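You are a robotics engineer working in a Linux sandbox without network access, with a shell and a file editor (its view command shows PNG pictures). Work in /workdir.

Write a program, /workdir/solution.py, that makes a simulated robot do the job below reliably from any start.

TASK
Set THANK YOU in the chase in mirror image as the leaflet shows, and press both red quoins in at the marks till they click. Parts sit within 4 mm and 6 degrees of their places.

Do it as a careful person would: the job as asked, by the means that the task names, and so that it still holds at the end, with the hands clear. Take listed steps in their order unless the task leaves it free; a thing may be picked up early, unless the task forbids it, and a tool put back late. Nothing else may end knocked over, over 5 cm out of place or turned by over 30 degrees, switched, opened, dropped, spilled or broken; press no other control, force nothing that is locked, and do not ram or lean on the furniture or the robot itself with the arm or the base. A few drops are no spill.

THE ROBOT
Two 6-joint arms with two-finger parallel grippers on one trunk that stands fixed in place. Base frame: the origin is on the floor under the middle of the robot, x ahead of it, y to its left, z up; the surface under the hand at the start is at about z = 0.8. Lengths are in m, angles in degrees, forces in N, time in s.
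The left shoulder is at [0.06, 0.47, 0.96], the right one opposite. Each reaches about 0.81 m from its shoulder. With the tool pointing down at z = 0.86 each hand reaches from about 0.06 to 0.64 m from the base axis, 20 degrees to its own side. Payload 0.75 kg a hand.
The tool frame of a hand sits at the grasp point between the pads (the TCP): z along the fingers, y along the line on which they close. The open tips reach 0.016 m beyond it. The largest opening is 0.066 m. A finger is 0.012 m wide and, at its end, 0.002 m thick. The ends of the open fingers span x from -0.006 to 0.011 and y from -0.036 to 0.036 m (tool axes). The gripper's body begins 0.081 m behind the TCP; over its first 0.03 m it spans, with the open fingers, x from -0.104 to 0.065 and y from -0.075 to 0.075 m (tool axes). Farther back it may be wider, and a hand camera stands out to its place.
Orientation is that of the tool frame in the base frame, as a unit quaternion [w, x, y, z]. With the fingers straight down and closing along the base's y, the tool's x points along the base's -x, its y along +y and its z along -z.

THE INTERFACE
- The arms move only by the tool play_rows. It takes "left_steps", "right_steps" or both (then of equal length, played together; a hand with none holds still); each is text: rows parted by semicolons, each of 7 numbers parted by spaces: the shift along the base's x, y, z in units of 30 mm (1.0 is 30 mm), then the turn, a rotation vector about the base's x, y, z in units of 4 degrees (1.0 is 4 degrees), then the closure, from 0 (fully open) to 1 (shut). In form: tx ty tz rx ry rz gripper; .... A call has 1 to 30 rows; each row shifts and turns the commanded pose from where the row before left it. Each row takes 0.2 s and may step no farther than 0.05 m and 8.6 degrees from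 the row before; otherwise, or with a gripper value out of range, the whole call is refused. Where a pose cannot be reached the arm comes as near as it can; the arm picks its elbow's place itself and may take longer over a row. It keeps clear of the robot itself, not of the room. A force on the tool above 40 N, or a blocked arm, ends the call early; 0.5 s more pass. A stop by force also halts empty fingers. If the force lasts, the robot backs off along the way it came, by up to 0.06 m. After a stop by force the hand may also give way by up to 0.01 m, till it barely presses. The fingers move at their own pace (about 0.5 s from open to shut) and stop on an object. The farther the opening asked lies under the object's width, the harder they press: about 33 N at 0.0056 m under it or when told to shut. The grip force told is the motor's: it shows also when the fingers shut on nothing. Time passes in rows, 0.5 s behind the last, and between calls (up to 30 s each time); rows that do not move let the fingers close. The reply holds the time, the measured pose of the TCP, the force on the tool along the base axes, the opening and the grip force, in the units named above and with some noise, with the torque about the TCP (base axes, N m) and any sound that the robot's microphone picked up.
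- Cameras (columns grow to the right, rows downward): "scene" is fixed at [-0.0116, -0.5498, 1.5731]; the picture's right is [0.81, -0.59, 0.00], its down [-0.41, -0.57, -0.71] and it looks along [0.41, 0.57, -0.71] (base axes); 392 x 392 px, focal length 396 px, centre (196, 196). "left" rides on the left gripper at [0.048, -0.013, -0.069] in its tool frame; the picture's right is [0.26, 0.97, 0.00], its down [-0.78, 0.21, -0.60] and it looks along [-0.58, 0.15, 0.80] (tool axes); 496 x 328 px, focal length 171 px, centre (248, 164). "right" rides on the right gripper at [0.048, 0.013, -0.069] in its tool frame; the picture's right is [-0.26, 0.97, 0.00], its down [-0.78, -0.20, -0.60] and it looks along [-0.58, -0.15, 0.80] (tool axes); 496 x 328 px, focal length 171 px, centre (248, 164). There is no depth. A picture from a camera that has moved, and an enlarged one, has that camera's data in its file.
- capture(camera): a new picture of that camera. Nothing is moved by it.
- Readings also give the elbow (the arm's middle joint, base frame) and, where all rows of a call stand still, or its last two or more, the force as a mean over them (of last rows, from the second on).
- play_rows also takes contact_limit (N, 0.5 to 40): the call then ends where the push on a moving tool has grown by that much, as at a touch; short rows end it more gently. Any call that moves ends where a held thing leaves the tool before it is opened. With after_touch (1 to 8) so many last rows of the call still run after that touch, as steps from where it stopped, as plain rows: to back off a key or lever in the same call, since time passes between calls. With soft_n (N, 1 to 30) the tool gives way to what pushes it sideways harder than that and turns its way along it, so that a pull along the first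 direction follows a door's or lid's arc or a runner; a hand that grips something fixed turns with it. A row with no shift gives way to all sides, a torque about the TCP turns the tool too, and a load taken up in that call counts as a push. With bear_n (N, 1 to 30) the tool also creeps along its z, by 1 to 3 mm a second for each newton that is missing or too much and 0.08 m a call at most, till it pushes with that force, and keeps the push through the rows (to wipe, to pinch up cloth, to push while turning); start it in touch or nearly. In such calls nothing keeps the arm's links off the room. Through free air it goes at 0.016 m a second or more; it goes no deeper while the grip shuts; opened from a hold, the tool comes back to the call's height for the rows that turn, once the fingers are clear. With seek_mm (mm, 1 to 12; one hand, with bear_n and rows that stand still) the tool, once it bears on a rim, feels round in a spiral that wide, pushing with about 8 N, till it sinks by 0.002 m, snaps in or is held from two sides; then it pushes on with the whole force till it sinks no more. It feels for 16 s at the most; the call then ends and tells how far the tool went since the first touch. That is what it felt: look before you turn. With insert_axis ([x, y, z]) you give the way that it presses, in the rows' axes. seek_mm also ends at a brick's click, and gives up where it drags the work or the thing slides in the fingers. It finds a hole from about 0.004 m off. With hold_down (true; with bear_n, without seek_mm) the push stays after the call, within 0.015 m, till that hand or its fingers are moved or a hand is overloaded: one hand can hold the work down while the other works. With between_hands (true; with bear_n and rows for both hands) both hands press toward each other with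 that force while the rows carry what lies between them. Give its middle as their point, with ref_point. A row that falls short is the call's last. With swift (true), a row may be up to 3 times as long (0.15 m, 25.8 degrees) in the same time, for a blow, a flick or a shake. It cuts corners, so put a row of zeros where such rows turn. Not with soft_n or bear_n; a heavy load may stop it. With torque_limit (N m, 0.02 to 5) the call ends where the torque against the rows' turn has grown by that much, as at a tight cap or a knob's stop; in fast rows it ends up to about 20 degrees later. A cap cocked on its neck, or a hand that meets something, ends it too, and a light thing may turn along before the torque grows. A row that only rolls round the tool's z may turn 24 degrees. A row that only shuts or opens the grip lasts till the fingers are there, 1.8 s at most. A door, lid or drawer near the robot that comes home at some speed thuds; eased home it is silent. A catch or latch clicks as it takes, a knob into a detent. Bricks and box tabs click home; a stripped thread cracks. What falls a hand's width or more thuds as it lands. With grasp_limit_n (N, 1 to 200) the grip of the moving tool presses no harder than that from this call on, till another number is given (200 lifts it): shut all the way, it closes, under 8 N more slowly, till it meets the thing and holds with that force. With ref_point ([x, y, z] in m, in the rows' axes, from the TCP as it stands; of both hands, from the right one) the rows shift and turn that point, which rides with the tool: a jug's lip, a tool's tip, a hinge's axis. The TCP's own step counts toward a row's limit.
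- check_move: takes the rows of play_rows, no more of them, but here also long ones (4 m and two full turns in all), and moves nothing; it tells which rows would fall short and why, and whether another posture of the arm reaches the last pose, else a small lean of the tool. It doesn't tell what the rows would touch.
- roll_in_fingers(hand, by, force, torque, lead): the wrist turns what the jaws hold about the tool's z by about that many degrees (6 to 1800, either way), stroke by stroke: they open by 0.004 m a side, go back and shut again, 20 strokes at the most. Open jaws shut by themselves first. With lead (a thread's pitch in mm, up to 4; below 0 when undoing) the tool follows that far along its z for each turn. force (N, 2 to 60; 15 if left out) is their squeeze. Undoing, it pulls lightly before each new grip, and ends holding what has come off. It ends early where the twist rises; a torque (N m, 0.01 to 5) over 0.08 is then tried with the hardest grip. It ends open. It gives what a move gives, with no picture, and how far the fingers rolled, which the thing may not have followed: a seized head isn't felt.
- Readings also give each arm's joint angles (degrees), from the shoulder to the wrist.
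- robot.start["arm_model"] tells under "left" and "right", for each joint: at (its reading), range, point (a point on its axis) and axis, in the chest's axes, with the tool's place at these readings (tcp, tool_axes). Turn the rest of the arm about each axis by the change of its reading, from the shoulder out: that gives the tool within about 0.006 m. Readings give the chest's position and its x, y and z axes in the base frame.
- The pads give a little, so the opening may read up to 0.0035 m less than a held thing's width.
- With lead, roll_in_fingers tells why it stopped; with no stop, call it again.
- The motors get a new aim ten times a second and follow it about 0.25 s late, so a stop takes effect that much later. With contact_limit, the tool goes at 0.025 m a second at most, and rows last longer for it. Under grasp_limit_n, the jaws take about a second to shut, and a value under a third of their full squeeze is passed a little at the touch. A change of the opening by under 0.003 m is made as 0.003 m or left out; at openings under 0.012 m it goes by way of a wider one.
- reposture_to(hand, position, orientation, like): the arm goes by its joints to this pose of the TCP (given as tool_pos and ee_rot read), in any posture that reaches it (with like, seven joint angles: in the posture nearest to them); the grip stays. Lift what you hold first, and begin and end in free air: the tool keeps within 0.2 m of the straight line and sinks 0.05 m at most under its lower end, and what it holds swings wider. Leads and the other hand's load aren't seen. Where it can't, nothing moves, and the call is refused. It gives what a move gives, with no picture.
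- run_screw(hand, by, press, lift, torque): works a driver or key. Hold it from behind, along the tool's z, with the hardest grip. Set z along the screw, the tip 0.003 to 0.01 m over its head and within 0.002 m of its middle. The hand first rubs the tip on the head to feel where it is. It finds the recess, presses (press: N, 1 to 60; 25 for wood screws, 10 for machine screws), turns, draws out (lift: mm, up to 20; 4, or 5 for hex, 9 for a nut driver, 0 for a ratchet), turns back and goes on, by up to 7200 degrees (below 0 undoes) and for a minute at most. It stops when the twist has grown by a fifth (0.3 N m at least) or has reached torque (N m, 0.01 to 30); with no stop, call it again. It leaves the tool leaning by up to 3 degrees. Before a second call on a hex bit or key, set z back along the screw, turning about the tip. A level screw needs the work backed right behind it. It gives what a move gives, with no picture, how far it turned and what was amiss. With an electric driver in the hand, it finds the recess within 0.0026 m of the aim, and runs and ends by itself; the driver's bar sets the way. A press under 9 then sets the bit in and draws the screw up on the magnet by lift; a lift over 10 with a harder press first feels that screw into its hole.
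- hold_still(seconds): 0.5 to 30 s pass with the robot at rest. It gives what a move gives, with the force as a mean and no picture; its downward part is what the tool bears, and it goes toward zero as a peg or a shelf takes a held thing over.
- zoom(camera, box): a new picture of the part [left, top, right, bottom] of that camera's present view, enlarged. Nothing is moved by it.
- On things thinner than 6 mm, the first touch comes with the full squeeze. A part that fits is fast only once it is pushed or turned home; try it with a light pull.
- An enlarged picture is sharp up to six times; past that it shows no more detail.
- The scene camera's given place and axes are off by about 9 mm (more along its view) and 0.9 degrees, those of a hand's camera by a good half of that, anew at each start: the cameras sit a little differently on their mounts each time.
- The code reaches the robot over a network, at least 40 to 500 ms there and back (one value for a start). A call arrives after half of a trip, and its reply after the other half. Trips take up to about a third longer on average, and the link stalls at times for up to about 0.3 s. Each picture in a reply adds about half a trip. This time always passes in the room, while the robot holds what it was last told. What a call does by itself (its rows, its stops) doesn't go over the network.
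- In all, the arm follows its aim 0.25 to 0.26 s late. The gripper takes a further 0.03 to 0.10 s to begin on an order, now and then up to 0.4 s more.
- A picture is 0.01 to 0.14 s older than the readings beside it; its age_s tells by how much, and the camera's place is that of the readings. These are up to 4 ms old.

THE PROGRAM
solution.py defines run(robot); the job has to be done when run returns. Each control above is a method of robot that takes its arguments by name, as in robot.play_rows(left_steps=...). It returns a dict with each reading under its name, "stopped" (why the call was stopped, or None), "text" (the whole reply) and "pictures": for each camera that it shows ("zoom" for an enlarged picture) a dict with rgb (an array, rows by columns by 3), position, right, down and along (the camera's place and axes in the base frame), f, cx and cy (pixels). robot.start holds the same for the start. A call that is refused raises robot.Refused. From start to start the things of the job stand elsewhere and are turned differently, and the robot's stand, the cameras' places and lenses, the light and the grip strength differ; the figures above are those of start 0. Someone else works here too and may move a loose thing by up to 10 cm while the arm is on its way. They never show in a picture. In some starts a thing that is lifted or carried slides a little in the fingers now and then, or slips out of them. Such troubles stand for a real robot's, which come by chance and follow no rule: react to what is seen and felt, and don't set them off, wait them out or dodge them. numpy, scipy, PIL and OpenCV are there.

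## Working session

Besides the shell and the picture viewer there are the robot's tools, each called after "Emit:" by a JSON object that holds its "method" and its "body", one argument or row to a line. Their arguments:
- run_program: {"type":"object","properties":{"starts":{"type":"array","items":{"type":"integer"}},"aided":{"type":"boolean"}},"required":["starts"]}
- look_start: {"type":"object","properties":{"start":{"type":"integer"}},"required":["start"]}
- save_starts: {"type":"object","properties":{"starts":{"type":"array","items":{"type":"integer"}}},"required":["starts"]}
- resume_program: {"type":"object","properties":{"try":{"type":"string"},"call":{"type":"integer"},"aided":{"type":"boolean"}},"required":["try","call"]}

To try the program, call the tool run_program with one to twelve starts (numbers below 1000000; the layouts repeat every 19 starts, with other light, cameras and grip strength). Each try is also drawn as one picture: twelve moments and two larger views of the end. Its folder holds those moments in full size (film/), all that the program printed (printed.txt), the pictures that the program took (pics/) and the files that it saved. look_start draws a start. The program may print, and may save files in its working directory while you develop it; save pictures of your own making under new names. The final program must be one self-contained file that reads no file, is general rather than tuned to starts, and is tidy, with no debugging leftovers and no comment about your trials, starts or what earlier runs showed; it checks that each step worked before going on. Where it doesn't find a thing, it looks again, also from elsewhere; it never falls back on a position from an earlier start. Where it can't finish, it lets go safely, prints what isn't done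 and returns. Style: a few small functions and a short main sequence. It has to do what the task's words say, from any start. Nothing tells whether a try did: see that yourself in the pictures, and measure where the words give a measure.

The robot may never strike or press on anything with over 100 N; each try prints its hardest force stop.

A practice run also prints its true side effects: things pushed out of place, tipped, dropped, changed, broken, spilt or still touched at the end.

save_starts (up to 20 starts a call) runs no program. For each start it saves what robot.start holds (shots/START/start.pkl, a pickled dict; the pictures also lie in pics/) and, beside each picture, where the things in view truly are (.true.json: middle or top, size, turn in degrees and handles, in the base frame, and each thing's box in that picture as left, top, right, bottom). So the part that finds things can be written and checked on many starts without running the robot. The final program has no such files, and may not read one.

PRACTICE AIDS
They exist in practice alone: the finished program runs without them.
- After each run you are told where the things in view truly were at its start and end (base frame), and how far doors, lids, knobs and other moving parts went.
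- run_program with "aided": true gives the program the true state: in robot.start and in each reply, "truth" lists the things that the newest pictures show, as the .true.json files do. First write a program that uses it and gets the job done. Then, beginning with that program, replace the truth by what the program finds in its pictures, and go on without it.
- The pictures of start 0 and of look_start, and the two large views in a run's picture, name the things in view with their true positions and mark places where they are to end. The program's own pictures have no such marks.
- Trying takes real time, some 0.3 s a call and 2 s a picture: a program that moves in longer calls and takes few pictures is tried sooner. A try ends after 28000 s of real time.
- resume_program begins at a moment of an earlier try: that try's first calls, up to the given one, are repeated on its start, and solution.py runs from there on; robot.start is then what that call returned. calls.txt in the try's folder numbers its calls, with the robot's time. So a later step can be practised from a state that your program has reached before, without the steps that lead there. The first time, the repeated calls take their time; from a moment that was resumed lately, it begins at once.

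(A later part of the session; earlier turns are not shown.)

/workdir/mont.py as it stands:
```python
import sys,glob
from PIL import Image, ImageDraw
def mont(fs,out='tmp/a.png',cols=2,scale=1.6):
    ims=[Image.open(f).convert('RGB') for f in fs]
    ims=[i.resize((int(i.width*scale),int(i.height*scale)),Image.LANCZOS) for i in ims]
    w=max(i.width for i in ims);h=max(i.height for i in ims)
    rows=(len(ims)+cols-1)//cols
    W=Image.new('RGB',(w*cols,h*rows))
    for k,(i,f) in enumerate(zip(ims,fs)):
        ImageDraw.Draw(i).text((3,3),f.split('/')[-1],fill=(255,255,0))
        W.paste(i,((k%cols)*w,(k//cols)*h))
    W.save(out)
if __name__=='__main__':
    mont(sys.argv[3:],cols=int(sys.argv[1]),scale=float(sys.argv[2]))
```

```bash
cd /workdir && ls && wc -l dev/*.py && cat dev/kin.py dev/base.py mk.sh
```

```text
dev
mk.sh
mont.py
pics
runs
shots
show.py
solution.py
start0
tmp
   26 dev/base.py
   25 dev/e1.py
   14 dev/e2.py
   30 dev/kin.py
   17 dev/t_c.py
   39 dev/t_f.py
   21 dev/t_k.py
  116 dev/vis0.py
  288 total
import numpy as np
from scipy.spatial.transform import Rotation as Rot
def rx(a): c,s=np.cos(a),np.sin(a); return np.array([[1,0,0],[0,c,-s],[0,s,c]])
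def ry(a): c,s=np.cos(a),np.sin(a); return np.array([[c,0,s],[0,1,0],[-s,0,c]])
def rz(a): c,s=np.cos(a),np.sin(a); return np.array([[c,-s,0],[s,c,0],[0,0,1]])
def T(R=np.eye(3),p=(0,0,0)):
    M=np.eye(4);M[:3,:3]=R;M[:3,3]=p;return M
SH={'left':np.array([.06,.47,.96]),'right':np.array([.06,-.47,.96])}
def fk(q,h):
    # q: azimuth, shoulder, elbow, forearm roll, wrist, roll (right-handed, radians)
    R=rz(q[0])@ry(q[1]); p=SH[h]+R@[.06,0,.3]
    R=R@ry(q[2]); p=p+R@[0,0,.3]
    R=R@rz(q[3])@ry(q[4])@rz(q[5])
    return T(R,p+R@[0,0,.2])
def ik(M,h):
    w=M[:3,3]-M[:3,:3]@[0,0,.2]-SH[h]
    az=np.arctan2(w[1],w[0]); r=np.hypot(w[0],w[1]); d=np.hypot(r,w[2])
    a=np.hypot(.06,.3);b=.3;o=np.arctan2(.06,.3)
    e=np.arccos(np.clip((d*d-a*a-b*b)/(2*a*b),-1,1))
    s=np.arctan2(r,w[2])-np.arctan2(b*np.sin(e),a+b*np.cos(e))-o
    W=(rz(az)@ry(s+e+o)).T@M[:3,:3]
    return np.array([az,s,e+o,np.arctan2(W[1,2],W[0,2]),np.arccos(np.clip(W[2,2],-1,1)),np.arctan2(W[2,1],-W[2,0])])
def pose(r,h):
    q=r[h+'_ee_rot']; return T(Rot.from_quat([q[1],q[2],q[3],q[0]]).as_matrix(),r[h+'_tool_pos'])
if __name__=='__main__':
    import pickle
    for s in (0,5,9):
        d=pickle.load(open(f'shots/{s}/start.pkl','rb'))
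        for h in SH:
            print(h,np.round(np.degrees(ik(pose(d,h),h)),2),d['arm_model'][h]['at'])
import time,pickle
DOWN=np.diag([-1.,1,-1])
LOG=[]
rad=np.radians
def tool(p,yaw=0,tilt=0,roll=0): return T(rz(rad(yaw))@rx(rad(roll))@ry(-rad(tilt))@DOWN,p)
def lean(p,h,yaw=0,tilt=0):
    az=np.arctan2(p[1]-SH[h][1],p[0]-SH[h][0])
    return T(rz(az)@ry(-rad(tilt))@rz(-az)@rz(rad(yaw))@DOWN,p)
class Arm:
    def __init__(s,robot,h): s.robot=robot;s.h=h;s.r=robot.start;s.cmd=pose(s.r,h);s.g=0
    def go(s,M,g=None,step=.03,tag='',**kw):
        if g is not None: s.g=g
        d=M[:3,3]-s.cmd[:3,3]; w=Rot.from_matrix(M[:3,:3]@s.cmd[:3,:3].T).as_rotvec(degrees=True)
        n=int(max(np.linalg.norm(d)/step,np.linalg.norm(w)/8))+1
        row=' '.join('%.5f'%v for v in [*(d/n/0.03),*(w/n/4),s.g])
        s.r=s.robot.play_rows(**{s.h+'_steps':';'.join([row]*n)},**kw); s.cmd=M.copy()
        if s.r['stopped']: print(s.r['stopped'])
        LOG.append((s.h,tag,M.copy(),{k:v for k,v in s.r.items() if k!='pictures'}))
    def wait(s,t):
        s.r=s.robot.hold_still(seconds=t)
        LOG.append((s.h,'wait',s.cmd.copy(),{k:v for k,v in s.r.items() if k!='pictures'}))
    def pic(s,box=None,tag='',cam=None):
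        cam=cam or s.h
        p=s.robot.capture(camera=cam)['pictures'][cam] if box is None else s.robot.zoom(camera=cam,box=box)['pictures']['zoom']
        LOG.append((s.h,'pic'+tag,s.cmd.copy(),dict({k:v for k,v in s.r.items() if k!='pictures'},pic=p)))
def save(): pickle.dump(LOG,open('log.pkl','wb'))
#!/bin/bash
# concatenate dev files into solution.py
cd /workdir; for f in "$@"; do sed '/^if __name__/,$d' dev/$f.py | grep -v '#DEVIMPORT'; done > solution.py
```

```bash
cd /workdir && cat dev/vis0.py && cat show.py && ls runs/* | head -80
```

```text
import sys;sys.path.insert(0,'/workdir/dev')
from kin import *
import cv2,itertools,pickle
inv=np.linalg.inv
def tf(M,P): return P@M[:3,:3].T+M[:3,3]
def twist(x):
    return T(Rot.from_rotvec(x[3:6]).as_matrix(),x[:3])
def untwist(M): return np.r_[M[:3,3],Rot.from_matrix(M[:3,:3]).as_rotvec()]
def box_edges(lo,hi):
    c=np.array(list(itertools.product(*zip(lo,hi))))
    return [(c[i],c[i|b]) for i in range(8) for b in (1,2,4) if not i&b]
def loop(pts,z): 
    p=[np.array([*a,z]) for a in pts]; return list(zip(p,p[1:]+p[:1]))
def rect(x0,y0,x1,y1,z): return loop([(x0,y0),(x1,y0),(x1,y1),(x0,y1)],z)
def sample(segs,step):
    P=[];D=[];I=[]
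    for k,(a,b) in enumerate(segs):
        l=np.linalg.norm(b-a);n=max(1,int(round(l/step)))
        P.append(a+np.outer((np.arange(n)+.5)/n,b-a));D.append(np.tile((b-a)/l,(n,1)));I+=[k]*n
    return np.vstack(P),np.vstack(D),np.array(I)
def hidden(eye,P,boxes,eps=2e-4):
    d=P-eye;d=np.where(np.abs(d)<1e-9,1e-9,d);out=np.zeros(len(P),bool)
    for lo,hi in boxes:
        a=(np.array(lo)+eps-eye)/d;b=(np.array(hi)-eps-eye)/d
        t0=np.minimum(a,b).max(1);t1=np.maximum(a,b).min(1)
        out|=(t0<t1)&(t0<1)&(t1>0)
    return out
class View:
    def __init__(s,pic,C=None):
        s.rgb=pic['rgb'];s.f=pic['f'];s.c=np.array([pic['cx'],pic['cy']])-.5
        s.C=T(np.array([pic['right'],pic['down'],pic['along']]).T,pic['position']) if C is None else C
        s.C[:3,:3]=Rot.from_matrix(s.C[:3,:3]).as_matrix()
        s.im=cv2.GaussianBlur(np.sqrt(s.rgb.astype('f4')/255),(0,0),.7)
        s.free=np.ones(s.rgb.shape[:2],bool)
    def px(s,Pc): return s.f*Pc[...,:2]/np.maximum(Pc[...,2:],1e-3)+s.c
    def at(s,im,uv):
        uv=uv.astype('f4');sh=uv.shape[:-1];uv=uv.reshape(len(uv),-1,2)
        o=cv2.remap(im,uv[...,0],uv[...,1],cv2.INTER_LINEAR,borderMode=cv2.BORDER_REPLICATE)
        return o.reshape(sh+im.shape[2:])
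    def inside(s,uv):
        h,w=s.free.shape;i=np.round(uv).astype(int)
        ok=(i[...,0]>1)&(i[...,0]<w-2)&(i[...,1]>1)&(i[...,1]<h-2)
        return ok&s.free[np.clip(i[...,1],0,h-1),np.clip(i[...,0],0,w-1)]
    def normals(s,Pc,Dc):
        t=Dc[...,:2]*Pc[...,2:]-Pc[...,:2]*Dc[...,2:]
        t/=np.linalg.norm(t,axis=-1,keepdims=True)+1e-12
        return np.stack([-t[...,1],t[...,0]],-1)
    def seek(s,uv,n,reach):
        k=np.arange(-reach-1,reach+1.01,.5);t=n[:,::-1]*[1,-1]
        pr=sum(s.at(s.im,uv[:,None]+k[:,None]*n[:,None]+j*t[:,None]) for j in (-1.5,0,1.5))/3
        g=np.linalg.norm(pr[:,2:]-pr[:,:-2],axis=2);k=k[1:-1]
        pk=(g[:,1:-1]>=g[:,:-2])&(g[:,1:-1]>g[:,2:])
        sc=pk*np.minimum(g[:,1:-1],.06)*np.exp(-.5*(k[1:-1]/reach*1.5)**2)
        i=sc.argmax(1)+1;r=np.arange(len(i));a,b,c=g[r,i-1],g[r,i],g[r,i+1]
        return k[i]+.25*(a-c)/np.minimum(a-2*b+c,-1e-6),b*(sc.max(1)>0)
    def chamfer(s):
        if not hasattr(s,'dt'):
            im=cv2.GaussianBlur(s.im,(0,0),.7)
            gx=cv2.Sobel(im,cv2.CV_32F,1,0)/8;gy=cv2.Sobel(im,cv2.CV_32F,0,1)/8
            a=(gx*gx).sum(2);b=(gx*gy).sum(2);c=(gy*gy).sum(2)
            th=.5*np.arctan2(2*b,a-c);m=np.sqrt(a+c)
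            e=cv2.Canny((m*np.cos(th)*1e4).astype('i2'),(m*np.sin(th)*1e4).astype('i2'),100,200,L2gradient=True)>0
            e&=s.free
            s.dt=np.array([cv2.distanceTransform((~(e&(np.cos(2*(th-k*np.pi/12))>np.cos(np.radians(30))))).astype('u1'),cv2.DIST_L2,3) for k in range(12)])
        return s.dt
def search(v,M,P,D,sig,widths=(12,8,5,3,2,1.5),N=2000,rng=np.random.default_rng(0)):
    """M camera<-body"""
    dt=v.chamfer();h,w=v.free.shape;mu=np.zeros((1,6));sig=np.array(sig);sd=sig.copy()
    for k,wd in enumerate(widths):
        X=mu[rng.integers(len(mu),size=N)]+rng.normal(size=(N,6))*sd;X[:len(mu)]=mu
        R=Rot.from_rotvec(X[:,3:]).as_matrix()
        Pc=tf(M,P)@R.transpose(0,2,1)+X[:,None,:3];Dc=(D@M[:3,:3].T)@R.transpose(0,2,1)
        uv=v.px(Pc);n=v.normals(Pc,Dc);ok=v.inside(uv)&(Pc[...,2]>.01)
        i=np.round(uv).astype(int);o=np.round(np.arctan2(n[...,1],n[...,0])/np.pi*12).astype(int)%12
        d=dt[o,np.clip(i[...,1],0,h-1),np.clip(i[...,0],0,w-1)]
        sc=(ok*(np.exp(-.5*(np.minimum(d,99)/wd)**2)-.3)).sum(1)-.5*((X/sig)**2).sum(1)
        mu=X[np.argsort(-sc)[:30]];sd=sd*.55
    return twist(mu[0])@M
def refine(v,M,P,D,boxes,sig,reaches=(4,3,2,2),M0=None):
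    M0=M if M0 is None else M0
    for reach in reaches:
        Pc=tf(M,P);uv=v.px(Pc);ok=v.inside(uv)&(Pc[:,2]>.01)&~hidden(inv(M)[:3,3],P,boxes)
        n=v.normals(Pc[ok],D[ok]@M[:3,:3].T);off,g=v.seek(uv[ok],n,reach);tgt=((uv[ok]*n).sum(1)+off)
        w0=np.clip((g-.01)/.03,0,1)
        for it in range(4):
            Pc=tf(M,P[ok]);r=tgt-(v.px(Pc)*n).sum(1)
            a=np.c_[n,-(n*Pc[:,:2]).sum(1)/Pc[:,2]]*v.f/Pc[:,2:];J=np.c_[a,np.cross(Pc,a)]
            w=w0/(1+(r/(reach*.25))**2)**2/.5**2
            H=J.T@(J*w[:,None])+np.diag(1/np.array(sig)**2)
            M=twist(np.linalg.solve(H,J.T@(w*r)-untwist(M@inv(M0))/np.array(sig)**2))@M
    return M,dict(ok=ok,r=r,w=w,H=H,uv=uv[ok],n=n,good=(np.abs(r)<.8)&(w0>.3))
def draw(v,items,k=2):
    im=cv2.resize(v.rgb,None,fx=k,fy=k,interpolation=cv2.INTER_CUBIC)
    for uv,col in items:
        for p in uv:
            if np.abs(p).max()<1e4: cv2.circle(im,tuple(int(a) for a in ((p+.5)*k-.5)*16),12,col,-1,cv2.LINE_AA,4)
    return im
def sheet(ims,cols,out='/workdir/tmp/a.png'):
    h=max(i.shape[0] for i in ims);w=max(i.shape[1] for i in ims)
    W=np.zeros((h*((len(ims)+cols-1)//cols),w*cols,3),'u1')
    for k,i in enumerate(ims): W[k//cols*h:k//cols*h+i.shape[0],k%cols*w:k%cols*w+i.shape[1]]=i
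    cv2.imwrite(out,W[...,::-1])
def chase(a=.092,b=.0895,w=.012,h=.018,fl=.003):
    segs=box_edges((-a,-b,0),(a,b,h))+box_edges((-a+w,-b+w,fl),(a-w,b-w,h))
    for u in (-.034,.034): segs+=rect(u-.02,-b+.003,u+.02,-b+.009,h)
    boxes=[((-a,-b,-.01),(a,b,fl)),((-a,-b,0),(-a+w,b,h)),((a-w,-b,0),(a,b,h)),((-a,-b,0),(a,-b+w,h)),((-a,b-w,0),(a,b,h))]
    return segs,boxes
def finger_mask(v,Mt,width,pad=.003):
    free=np.ones(v.free.shape,'u1')
    for sg in (-1,1):
        for pts in ([(.006,0,.016),(-.006,0,.016),(.006,.002,.016),(.018,0,-.04),(.018,.024,-.04),(-.02,0,-.055)],[(.018,0,-.04),(.018,.026,-.04),(-.02,0,-.055),(.03,0,-.048),(.03,.026,-.048),(.03,.03,-.065),(.03,0,-.07),(-.02,0,-.08),(-.02,.03,-.08)]):
            p=np.array(pts);p[:,1]=sg*(p[:,1]+width/2)
            p=(p[:,None]+np.array(list(itertools.product((-pad,pad),repeat=3)))).reshape(-1,3)
            uv=np.clip(v.px(tf(inv(Mt),p)),-5000,5000)
            cv2.fillConvexPoly(free,cv2.convexHull(uv.astype('i4')),0)
    v.free=free>0
import json,sys,pickle
for s in range(19):
    seen={}
    for c in ['scene','left','right']:
        for t in json.load(open(f'shots/{s}/pics/000_{c}.true.json'))['things']:
            seen[(t['name'],tuple(t['centre']))]=t
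    print('start',s)
    for k,t in sorted(seen.items()):
        print('   ',t['name'],t['centre'],t['size'],t['yaw'],t['tilt'],t['foot_top_z'],{a:b for a,b in t.items() if a not in('name','centre','size','yaw','tilt','foot_top_z','box')} or '')
runs/002_start16:
calls.txt
film
film.png
pics
printed.txt
solution.py

runs/003_start16:
calls.txt
film
film.png
pics
printed.txt
solution.py

runs/004_start16:
calls.txt
film
film.png
pics
printed.txt
solution.py

runs/005_start16:
calls.txt
film
film.png
log.pkl
pics
printed.txt
solution.py

runs/006_start16:
calls.txt
film
film.png
log.pkl
pics
printed.txt
solution.py

runs/007_start16:
calls.txt
film
film.png
log.pkl
pics
printed.txt
solution.py

runs/008_start16:
calls.txt
film
film.png
log.pkl
pics
printed.txt
solution.py
```

View /workdir/start0/pics/000_scene.png

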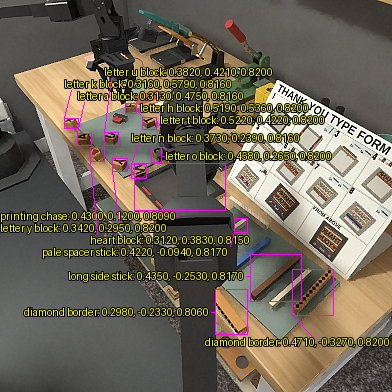

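```bash
cd /workdir && ls runs/008_start16/pics runs/006_start16/pics runs/007_start16/pics shots/0/pics && cat shots/0/pics/000_scene.true.json | head -60 && cat runs/008_start16/calls.txt | head -30
```

```text
runs/006_start16/pics:
000_left.json
000_left.png
000_right.json
000_right.png
000_scene.json
000_scene.png
006_left.json
006_left.png
007_zoom.json
007_zoom.png
009_zoom.json
009_zoom.png
010_right.json
010_right.png
013_left.json
013_left.png
014_zoom.json
014_zoom.png
016_left.json
016_left.png
021_left.json
021_left.png
024_left.json
024_left.png
028_left.json
028_left.png
031_left.json
031_left.png
035_left.json
035_left.png
039_left.json
039_left.png
042_left.json
042_left.png
046_left.json
046_left.png
050_left.json
050_left.png
053_left.json
053_left.png
058_right.json
058_right.png
062_right.json
062_right.png
065_right.json
065_right.png
069_right.json
069_right.png
072_right.json
072_right.png
076_right.json
076_right.png
080_right.json
080_right.png
083_right.json
083_right.png
087_right.json
087_right.png
091_right.json
091_right.png

runs/007_start16/pics:
000_left.json
000_left.png
000_right.json
000_right.png
000_scene.json
000_scene.png
004_right.json
004_right.png
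005_zoom.json
005_zoom.png
008_right.json
008_right.png
009_zoom.json
009_zoom.png
011_right.json
011_right.png
012_zoom.json
012_zoom.png
014_right.json
014_right.png
015_zoom.json
015_zoom.png
017_right.json
017_right.png
018_zoom.json
018_zoom.png
023_left.json
023_left.png
024_zoom.json
024_zoom.png
027_left.json
027_left.png
028_zoom.json
028_zoom.png
030_left.json
030_left.png
031_zoom.json
031_zoom.png
033_left.json
033_left.png
034_zoom.json
034_zoom.png
036_left.json
036_left.png
037_zoom.json
037_zoom.png
040_left.json
040_left.png
041_zoom.json
041_zoom.png
042_zoom.json
042_zoom.png
043_zoom.json
043_zoom.png
044_zoom.json
044_zoom.png

runs/008_start16/pics:
000_left.json
000_left.png
000_right.json
000_right.png
000_scene.json
000_scene.png
005_left.json
005_left.png
006_left.json
006_left.png
007_zoom.json
007_zoom.png
008_zoom.json
008_zoom.png
009_zoom.json
009_zoom.png
013_left.json
013_left.png
014_left.json
014_left.png

shots/0/pics:
000_left.json
000_left.png
000_left.true.json
000_right.json
000_right.png
000_right.true.json
000_scene.json
000_scene.png
000_scene.true.json
{"time_s": 0.0, "things": [{"name": "printing chase", "centre": [0.43, 0.12, 0.809], "size": [0.184, 0.179, 0.018], "yaw": -90.0, "tilt": 0, "foot_top_z": [0.8, 0.818], "box": [134, 163, 225, 210]}, {"name": "letter t block", "centre": [0.522, 0.422, 0.82], "size": [0.025, 0.034, 0.023], "yaw": 91.0, "tilt": 0, "foot_top_z": [0.808, 0.831], "box": [142, 117, 156, 129]}, {"name": "letter h block", "centre": [0.519, 0.536, 0.82], "size": [0.026, 0.034, 0.023], "yaw": 59.0, "tilt": 0, "foot_top_z": [0.808, 0.831], "box": [125, 103, 136, 113]}, {"name": "letter a block", "centre": [0.313, 0.475, 0.816], "size": [0.028, 0.034, 0.023], "yaw": 52.0, "tilt": 14, "foot_top_z": [0.8, 0.833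], "box": [77, 133, 91, 145]}, {"name": "letter n block", "centre": [0.373, 0.239, 0.816], "size": [0.027, 0.034, 0.023], "yaw": 85.0, "tilt": 27, "foot_top_z": [0.8, 0.833], "box": [131, 164, 146, 178]}, {"name": "letter k block", "centre": [0.316, 0.579, 0.816], "size": [0.026, 0.034, 0.023], "yaw": 28.0, "tilt": 17, "foot_top_z": [0.8, 0.832], "box": [64, 118, 78, 128]}, {"name": "heart block", "centre": [0.541, 0.363, 0.817], "size": [0.026, 0.034, 0.023], "yaw": 140.0, "tilt": 19, "foot_top_z": [0.8, 0.835]}, {"name": "letter y block", "centre": [0.342, 0.295, 0.82], "size": [0.027, 0.034, 0.023], "yaw": -149.0, "tilt": 0, "foot_top_z": [0.808, 0.831], "box": [112, 158, 127, 171]}, {"name": "letter o block", "centre": [0.458, 0.265, 0.82], "size": [0.027, 0.034, 0.023], "yaw": -172.0, "tilt": 0, "foot_top_z": [0.808, 0.831], "box": [151, 147, 161, 162]}, {"name": "letter u block", "centre": [0.382, 0.421, 0.82], "size": [0.026, 0.034, 0.023], "yaw": 28.0, "tilt": 0, "foot_top_z": [0.808, 0.831], "box": [104, 132, 118, 145]}, {"name": "heart block", "centre": [0.312, 0.383, 0.815], "size": [0.026, 0.034, 0.023], "yaw": 171.0, "tilt": 22, "foot_top_z": [0.8, 0.831], "box": [90, 147, 104, 161]}, {"name": "long side stick", "centre": [0.358, -0.02, 0.809], "size": [0.154, 0.013, 0.018], "yaw": -164.0, "tilt": 0, "foot_top_z": [0.8, 0.818]}, {"name": "long side stick", "centre": [0.435, -0.253, 0.817], "size": [0.154, 0.013, 0.018], "yaw": 5.0, "tilt": 0, "foot_top_z": [0.808, 0.826], "box": [250, 254, 301, 301]}, {"name": "diamond border", "centre": [0.298, -0.233, 0.806], "size": [0.132, 0.013, 0.023], "yaw": -94.0, "tilt": 90, "foot_top_z": [0.8, 0.813], "box": [215, 289, 247, 334]}, {"name": "diamond border", "centre": [0.471, -0.327, 0.82], "size": [0.132, 0.013, 0.023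], "yaw": -172.0, "tilt": 0, "foot_top_z": [0.808, 0.831], "box": [292, 269, 333, 315]}, {"name": "pale spacer stick", "centre": [0.422, -0.094, 0.817], "size": [0.132, 0.01, 0.018], "yaw": 5.0, "tilt": 0, "foot_top_z": [0.808, 0.826], "box": [234, 218, 247, 232]}]}1 2.4 s play_rows
2 4.8 s play_rows
3 6.5 s play_rows
4 6.6 s capture
5 6.8 s capture
6 7.0 s zoom
7 7.2 s zoom
8 7.4 s zoom
9 11.0 s play_rows
10 12.2 s play_rows
11 12.3 s capture
12 12.5 s capture
```

```bash
cd /workdir && python3 show.py | cut -c1-110 | sed -n 1,130p
```

```text
start 0
    diamond border [0.298, -0.233, 0.806] [0.132, 0.013, 0.023] -94.0 90 [0.8, 0.813] 
    diamond border [0.471, -0.327, 0.82] [0.132, 0.013, 0.023] -172.0 0 [0.808, 0.831] 
    heart block [0.312, 0.383, 0.815] [0.026, 0.034, 0.023] 171.0 22 [0.8, 0.831] 
    heart block [0.541, 0.363, 0.817] [0.026, 0.034, 0.023] 140.0 19 [0.8, 0.835] 
    letter a block [0.313, 0.475, 0.816] [0.028, 0.034, 0.023] 52.0 14 [0.8, 0.833] 
    letter h block [0.519, 0.536, 0.82] [0.026, 0.034, 0.023] 59.0 0 [0.808, 0.831] 
    letter k block [0.316, 0.579, 0.816] [0.026, 0.034, 0.023] 28.0 17 [0.8, 0.832] 
    letter n block [0.373, 0.239, 0.816] [0.027, 0.034, 0.023] 85.0 27 [0.8, 0.833] 
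    letter o block [0.458, 0.265, 0.82] [0.027, 0.034, 0.023] -172.0 0 [0.808, 0.831] 
    letter t block [0.522, 0.422, 0.82] [0.025, 0.034, 0.023] 91.0 0 [0.808, 0.831] 
    letter u block [0.382, 0.421, 0.82] [0.026, 0.034, 0.023] 28.0 0 [0.808, 0.831] 
    letter y block [0.342, 0.295, 0.82] [0.027, 0.034, 0.023] -149.0 0 [0.808, 0.831] 
    long side stick [0.358, -0.02, 0.809] [0.154, 0.013, 0.018] -164.0 0 [0.8, 0.818] 
    long side stick [0.435, -0.253, 0.817] [0.154, 0.013, 0.018] 5.0 0 [0.808, 0.826] 
    pale spacer stick [0.422, -0.094, 0.817] [0.132, 0.01, 0.018] 5.0 0 [0.808, 0.826] 
    printing chase [0.43, 0.12, 0.809] [0.184, 0.179, 0.018] -90.0 0 [0.8, 0.818] 
start 1
    diamond border [0.463, -0.426, 0.82] [0.132, 0.013, 0.023] 27.0 0 [0.808, 0.831] 
    diamond border [0.53, -0.21, 0.82] [0.132, 0.013, 0.023] 0.0 0 [0.808, 0.831] 
    heart block [0.422, 0.242, 0.818] [0.026, 0.034, 0.023] 64.0 22 [0.8, 0.837] 
    heart block [0.487, 0.199, 0.82] [0.026, 0.034, 0.023] -84.0 0 [0.808, 0.831] 
    letter a block [0.421, 0.171, 0.818] [0.028, 0.034, 0.023] 104.0 22 [0.8, 0.836] 
    letter h block [0.511, 0.458, 0.82] [0.026, 0.034, 0.023] -155.0 0 [0.808, 0.831] 
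    letter k block [0.431, 0.312, 0.82] [0.026, 0.034, 0.023] -104.0 0 [0.808, 0.831] 
    letter n block [0.537, 0.203, 0.82] [0.027, 0.034, 0.023] 160.0 0 [0.808, 0.831] 
    letter o block [0.555, 0.141, 0.817] [0.027, 0.034, 0.023] 19.0 19 [0.8, 0.835] 
    letter t block [0.587, 0.295, 0.82] [0.025, 0.034, 0.023] -91.0 0 [0.808, 0.831] 
    letter u block [0.539, 0.368, 0.82] [0.026, 0.034, 0.023] 26.0 0 [0.808, 0.831] 
    letter y block [0.646, 0.182, 0.816] [0.027, 0.034, 0.023] -163.0 30 [0.8, 0.833] 
    long side stick [0.53, -0.33, 0.817] [0.154, 0.013, 0.018] 0.0 0 [0.808, 0.826] 
    long side stick [0.53, -0.13, 0.817] [0.154, 0.013, 0.018] 0.0 0 [0.808, 0.826] 
    pale spacer stick [0.472, -0.182, 0.817] [0.132, 0.01, 0.018] 179.0 0 [0.808, 0.826] 
    printing chase [0.507, 0.004, 0.809] [0.184, 0.179, 0.018] -87.0 0 [0.8, 0.818] 
start 2
    diamond border [0.415, -0.392, 0.82] [0.132, 0.013, 0.023] -3.0 0 [0.808, 0.831] 
    diamond border [0.426, -0.192, 0.82] [0.132, 0.013, 0.023] -3.0 0 [0.808, 0.831] 
    heart block [0.42, 0.527, 0.818] [0.026, 0.034, 0.023] 4.0 25 [0.8, 0.836] 
    heart block [0.437, 0.222, 0.82] [0.026, 0.034, 0.023] -145.0 0 [0.808, 0.831] 
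    letter a block [0.546, 0.522, 0.815] [0.028, 0.034, 0.023] 15.0 20 [0.8, 0.831] 
    letter h block [0.361, 0.519, 0.82] [0.026, 0.034, 0.023] 20.0 0 [0.808, 0.831] 
    letter k block [0.438, 0.448, 0.82] [0.026, 0.034, 0.023] 6.0 0 [0.808, 0.831] 
    letter n block [0.375, 0.214, 0.82] [0.027, 0.034, 0.023] 6.0 0 [0.808, 0.831] 
    letter o block [0.544, 0.402, 0.817] [0.027, 0.034, 0.023] 130.0 16 [0.8, 0.834] 
    letter t block [0.386, 0.275, 0.82] [0.025, 0.034, 0.023] 92.0 0 [0.808, 0.831] 
    letter u block [0.503, 0.467, 0.82] [0.026, 0.034, 0.023] 71.0 0 [0.808, 0.831] 
    letter y block [0.315, 0.196, 0.816] [0.027, 0.034, 0.023] -18.0 18 [0.8, 0.833] 
    long side stick [0.419, -0.312, 0.817] [0.154, 0.013, 0.018] -3.0 0 [0.808, 0.826] 
    long side stick [0.43, -0.112, 0.817] [0.154, 0.013, 0.018] -3.0 0 [0.808, 0.826] 
    pale spacer stick [0.328, -0.148, 0.817] [0.132, 0.01, 0.018] 86.0 0 [0.808, 0.826] 
    printing chase [0.411, 0.066, 0.809] [0.184, 0.179, 0.018] -90.0 0 [0.8, 0.818] 
start 3
    diamond border [0.36, -0.353, 0.82] [0.132, 0.013, 0.023] -5.0 0 [0.808, 0.831] 
    diamond border [0.377, -0.154, 0.82] [0.132, 0.013, 0.023] -5.0 0 [0.808, 0.831] 
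    heart block [0.324, 0.219, 0.82] [0.026, 0.034, 0.023] -119.0 0 [0.808, 0.831] 
    heart block [0.358, 0.474, 0.82] [0.026, 0.034, 0.023] -75.0 0 [0.808, 0.831] 
    letter a block [0.378, 0.533, 0.817] [0.028, 0.034, 0.023] 58.0 16 [0.8, 0.833] 
    letter h block [0.497, 0.394, 0.816] [0.026, 0.034, 0.023] 160.0 16 [0.8, 0.832] 
    letter k block [0.455, 0.336, 0.82] [0.026, 0.034, 0.023] -139.0 0 [0.808, 0.831] 
    letter n block [0.456, 0.512, 0.82] [0.027, 0.034, 0.023] -19.0 0 [0.808, 0.831] 
    letter o block [0.38, 0.292, 0.82] [0.027, 0.034, 0.023] -64.0 0 [0.808, 0.831] 
    letter t block [0.496, 0.455, 0.819] [0.025, 0.034, 0.023] 169.0 4 [0.806, 0.831] 
    letter u block [0.377, 0.377, 0.82] [0.026, 0.034, 0.023] 77.0 0 [0.808, 0.831] 
    letter y block [0.266, 0.328, 0.817] [0.027, 0.034, 0.023] -71.0 16 [0.8, 0.834] 
    long side stick [0.283, -0.144, 0.817] [0.154, 0.013, 0.018] -92.0 0 [0.808, 0.826] 
    long side stick [0.367, -0.274, 0.817] [0.154, 0.013, 0.018] -5.0 0 [0.808, 0.826] 
    pale spacer stick [0.38, -0.114, 0.817] [0.132, 0.01, 0.018] -5.0 0 [0.808, 0.826] 
    printing chase [0.388, 0.067, 0.809] [0.184, 0.179, 0.018] -91.0 0 [0.8, 0.818] 
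start 4
    diamond border [0.459, -0.219, 0.806] [0.132, 0.013, 0.023] 86.0 90 [0.8, 0.813] 
    diamond border [0.58, -0.41, 0.82] [0.132, 0.013, 0.023] 0.0 0 [0.808, 0.831] 
    heart block [0.481, 0.359, 0.82] [0.026, 0.034, 0.023] -131.0 0 [0.808, 0.831] 
    heart block [0.566, 0.478, 0.817] [0.026, 0.034, 0.023] 9.0 21 [0.8, 0.835] 
    letter a block [0.526, 0.268, 0.82] [0.028, 0.034, 0.023] -163.0 0 [0.808, 0.831] 
    letter h block [0.631, 0.299, 0.82] [0.026, 0.034, 0.023] 60.0 0 [0.808, 0.831] 
    letter k block [0.677, 0.21, 0.82] [0.026, 0.034, 0.023] 97.0 0 [0.808, 0.831] 
    letter n block [0.54, 0.416, 0.82] [0.027, 0.034, 0.023] 157.0 0 [0.808, 0.831] 
    letter o block [0.471, 0.212, 0.818] [0.027, 0.034, 0.023] -72.0 21 [0.8, 0.836] 
    letter t block [0.597, 0.395, 0.82] [0.025, 0.034, 0.023] -151.0 0 [0.808, 0.831] 
    letter u block [0.453, 0.275, 0.813] [0.026, 0.034, 0.023] 8.0 90 [0.8, 0.826] 
    letter y block [0.696, 0.155, 0.816] [0.027, 0.034, 0.023] 80.0 19 [0.8, 0.833] 
    long side stick [0.58, -0.13, 0.817] [0.154, 0.013, 0.018] 0.0 0 [0.808, 0.826] 
    long side stick [0.608, -0.329, 0.817] [0.154, 0.013, 0.018] 179.0 0 [0.808, 0.826] 
    pale spacer stick [0.58, -0.17, 0.817] [0.132, 0.01, 0.018] 0.0 0 [0.808, 0.826] 
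    printing chase [0.543, 0.021, 0.809] [0.184, 0.179, 0.018] -179.0 0 [0.8, 0.818] 
start 5
    diamond border [0.303, -0.156, 0.806] [0.132, 0.013, 0.023] -85.0 90 [0.8, 0.813] 
    diamond border [0.391, -0.31, 0.82] [0.132, 0.013, 0.023] 175.0 0 [0.808, 0.831] 
    heart block [0.3, 0.504, 0.813] [0.026, 0.034, 0.023] 86.0 90 [0.8, 0.826] 
    heart block [0.353, 0.238, 0.816] [0.026, 0.034, 0.023] -48.0 13 [0.8, 0.832] 
    letter a block [0.379, 0.523, 0.82] [0.028, 0.034, 0.023] -127.0 0 [0.808, 0.831] 
    letter h block [0.421, 0.458, 0.82] [0.026, 0.034, 0.023] -82.0 0 [0.808, 0.831] 
    letter k block [0.476, 0.328, 0.82] [0.026, 0.034, 0.023] -15.0 0 [0.808, 0.831] 
    letter n block [0.471, 0.382, 0.82] [0.027, 0.034, 0.023] -164.0 0 [0.808, 0.831] 
    letter o block [0.421, 0.579, 0.817] [0.027, 0.034, 0.023] -13.0 20 [0.8, 0.834] 
    letter t block [0.46, 0.526, 0.82] [0.025, 0.034, 0.023] 8.0 0 [0.808, 0.831] 
    letter u block [0.377, 0.599, 0.813] [0.026, 0.034, 0.023] -107.0 90 [0.8, 0.826] 
    letter y block [0.329, 0.347, 0.82] [0.027, 0.034, 0.023] 135.0 0 [0.808, 0.831] 
    long side stick [0.424, -0.241, 0.817] [0.154, 0.013, 0.018] -1.0 0 [0.808, 0.826] 
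    long side stick [0.427, -0.041, 0.817] [0.154, 0.013, 0.018] -1.0 0 [0.808, 0.826] 
    pale spacer stick [0.416, -0.126, 0.817] [0.132, 0.01, 0.018] 48.0 0 [0.808, 0.826] 
    printing chase [0.417, 0.099, 0.809] [0.184, 0.179, 0.018] -89.0 0 [0.8, 0.818] 
start 6
    diamond border [0.466, -0.066, 0.82] [0.132, 0.013, 0.023] -3.0 0 [0.808, 0.831] 
    diamond border [0.565, -0.096, 0.82] [0.132, 0.013, 0.023] -88.0 0 [0.808, 0.831] 
    heart block [0.412, 0.419, 0.82] [0.026, 0.034, 0.023] -90.0 0 [0.808, 0.831] 
    heart block [0.467, 0.634, 0.816] [0.026, 0.034, 0.023] -136.0 15 [0.8, 0.833] 
    letter a block [0.596, 0.46, 0.817] [0.028, 0.034, 0.023] -162.0 29 [0.8, 0.834] 
    letter h block [0.5, 0.549, 0.82] [0.026, 0.034, 0.023] -133.0 0 [0.808, 0.831] 
    letter k block [0.439, 0.517, 0.82] [0.026, 0.034, 0.023] -133.0 0 [0.808, 0.831] 
    letter n block [0.42, 0.376, 0.82] [0.027, 0.034, 0.023] -97.0 0 [0.808, 0.831] 
    letter o block [0.472, 0.324, 0.82] [0.027, 0.034, 0.023] 178.0 0 [0.808, 0.831] 
    letter t block [0.471, 0.446, 0.82] [0.025, 0.034, 0.023] -86.0 0 [0.808, 0.831] 
    letter u block [0.595, 0.515, 0.817] [0.026, 0.034, 0.023] -136.0 16 [0.8, 0.834] 
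    letter y block [0.532, 0.456, 0.82] [0.027, 0.034, 0.023] 135.0 0 [0.808, 0.831] 
    long side stick [0.461, -0.186, 0.817] [0.154, 0.013, 0.018] -3.0 0 [0.808, 0.826] 
    long side stick [0.47, 0.014, 0.817] [0.154, 0.013, 0.018] -3.0 0 [0.808, 0.826] 
    pale spacer stick [0.447, -0.025, 0.817] [0.132, 0.01, 0.018] -173.0 0 [0.808, 0.826] 
    printing chase [0.475, 0.171, 0.809] [0.184, 0.179, 0.018] 89.0 0 [0.8, 0.818] 
start 7
    diamond border [0.524, -0.207, 0.82] [0.132, 0.013, 0.023] 2.0 0 [0.808, 0.831] 
    diamond border [0.529, -0.407, 0.82] [0.132, 0.013, 0.023] 2.0 0 [0.808, 0.831] 
    heart block [0.45, 0.145, 0.817] [0.026, 0.034, 0.023] -156.0 19 [0.8, 0.835] 
    heart block [0.529, 0.473, 0.82] [0.026, 0.034, 0.023] -1.0 0 [0.808, 0.831] 
    letter a block [0.623, 0.334, 0.82] [0.028, 0.034, 0.023] -118.0 0 [0.808, 0.831] 
    letter h block [0.445, 0.4, 0.82] [0.026, 0.034, 0.023] -27.0 0 [0.808, 0.831] 
    letter k block [0.527, 0.429, 0.82] [0.026, 0.034, 0.023] -90.0 0 [0.808, 0.831] 
    letter n block [0.43, 0.263, 0.82] [0.027, 0.034, 0.023] -74.0 0 [0.808, 0.831] 
    letter o block [0.53, 0.179, 0.82] [0.027, 0.034, 0.023] -156.0 0 [0.808, 0.831] 
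    letter t block [0.509, 0.244, 0.82] [0.025, 0.034, 0.023] 8.0 0 [0.808, 0.831] 
```

```bash
cd /workdir && python3 mont.py 2 1.5 runs/008_start16/pics/007_zoom.png runs/008_start16/pics/008_zoom.png runs/008_start16/pics/009_zoom.png runs/008_start16/pics/013_left.png
```

```text
(no output)
```

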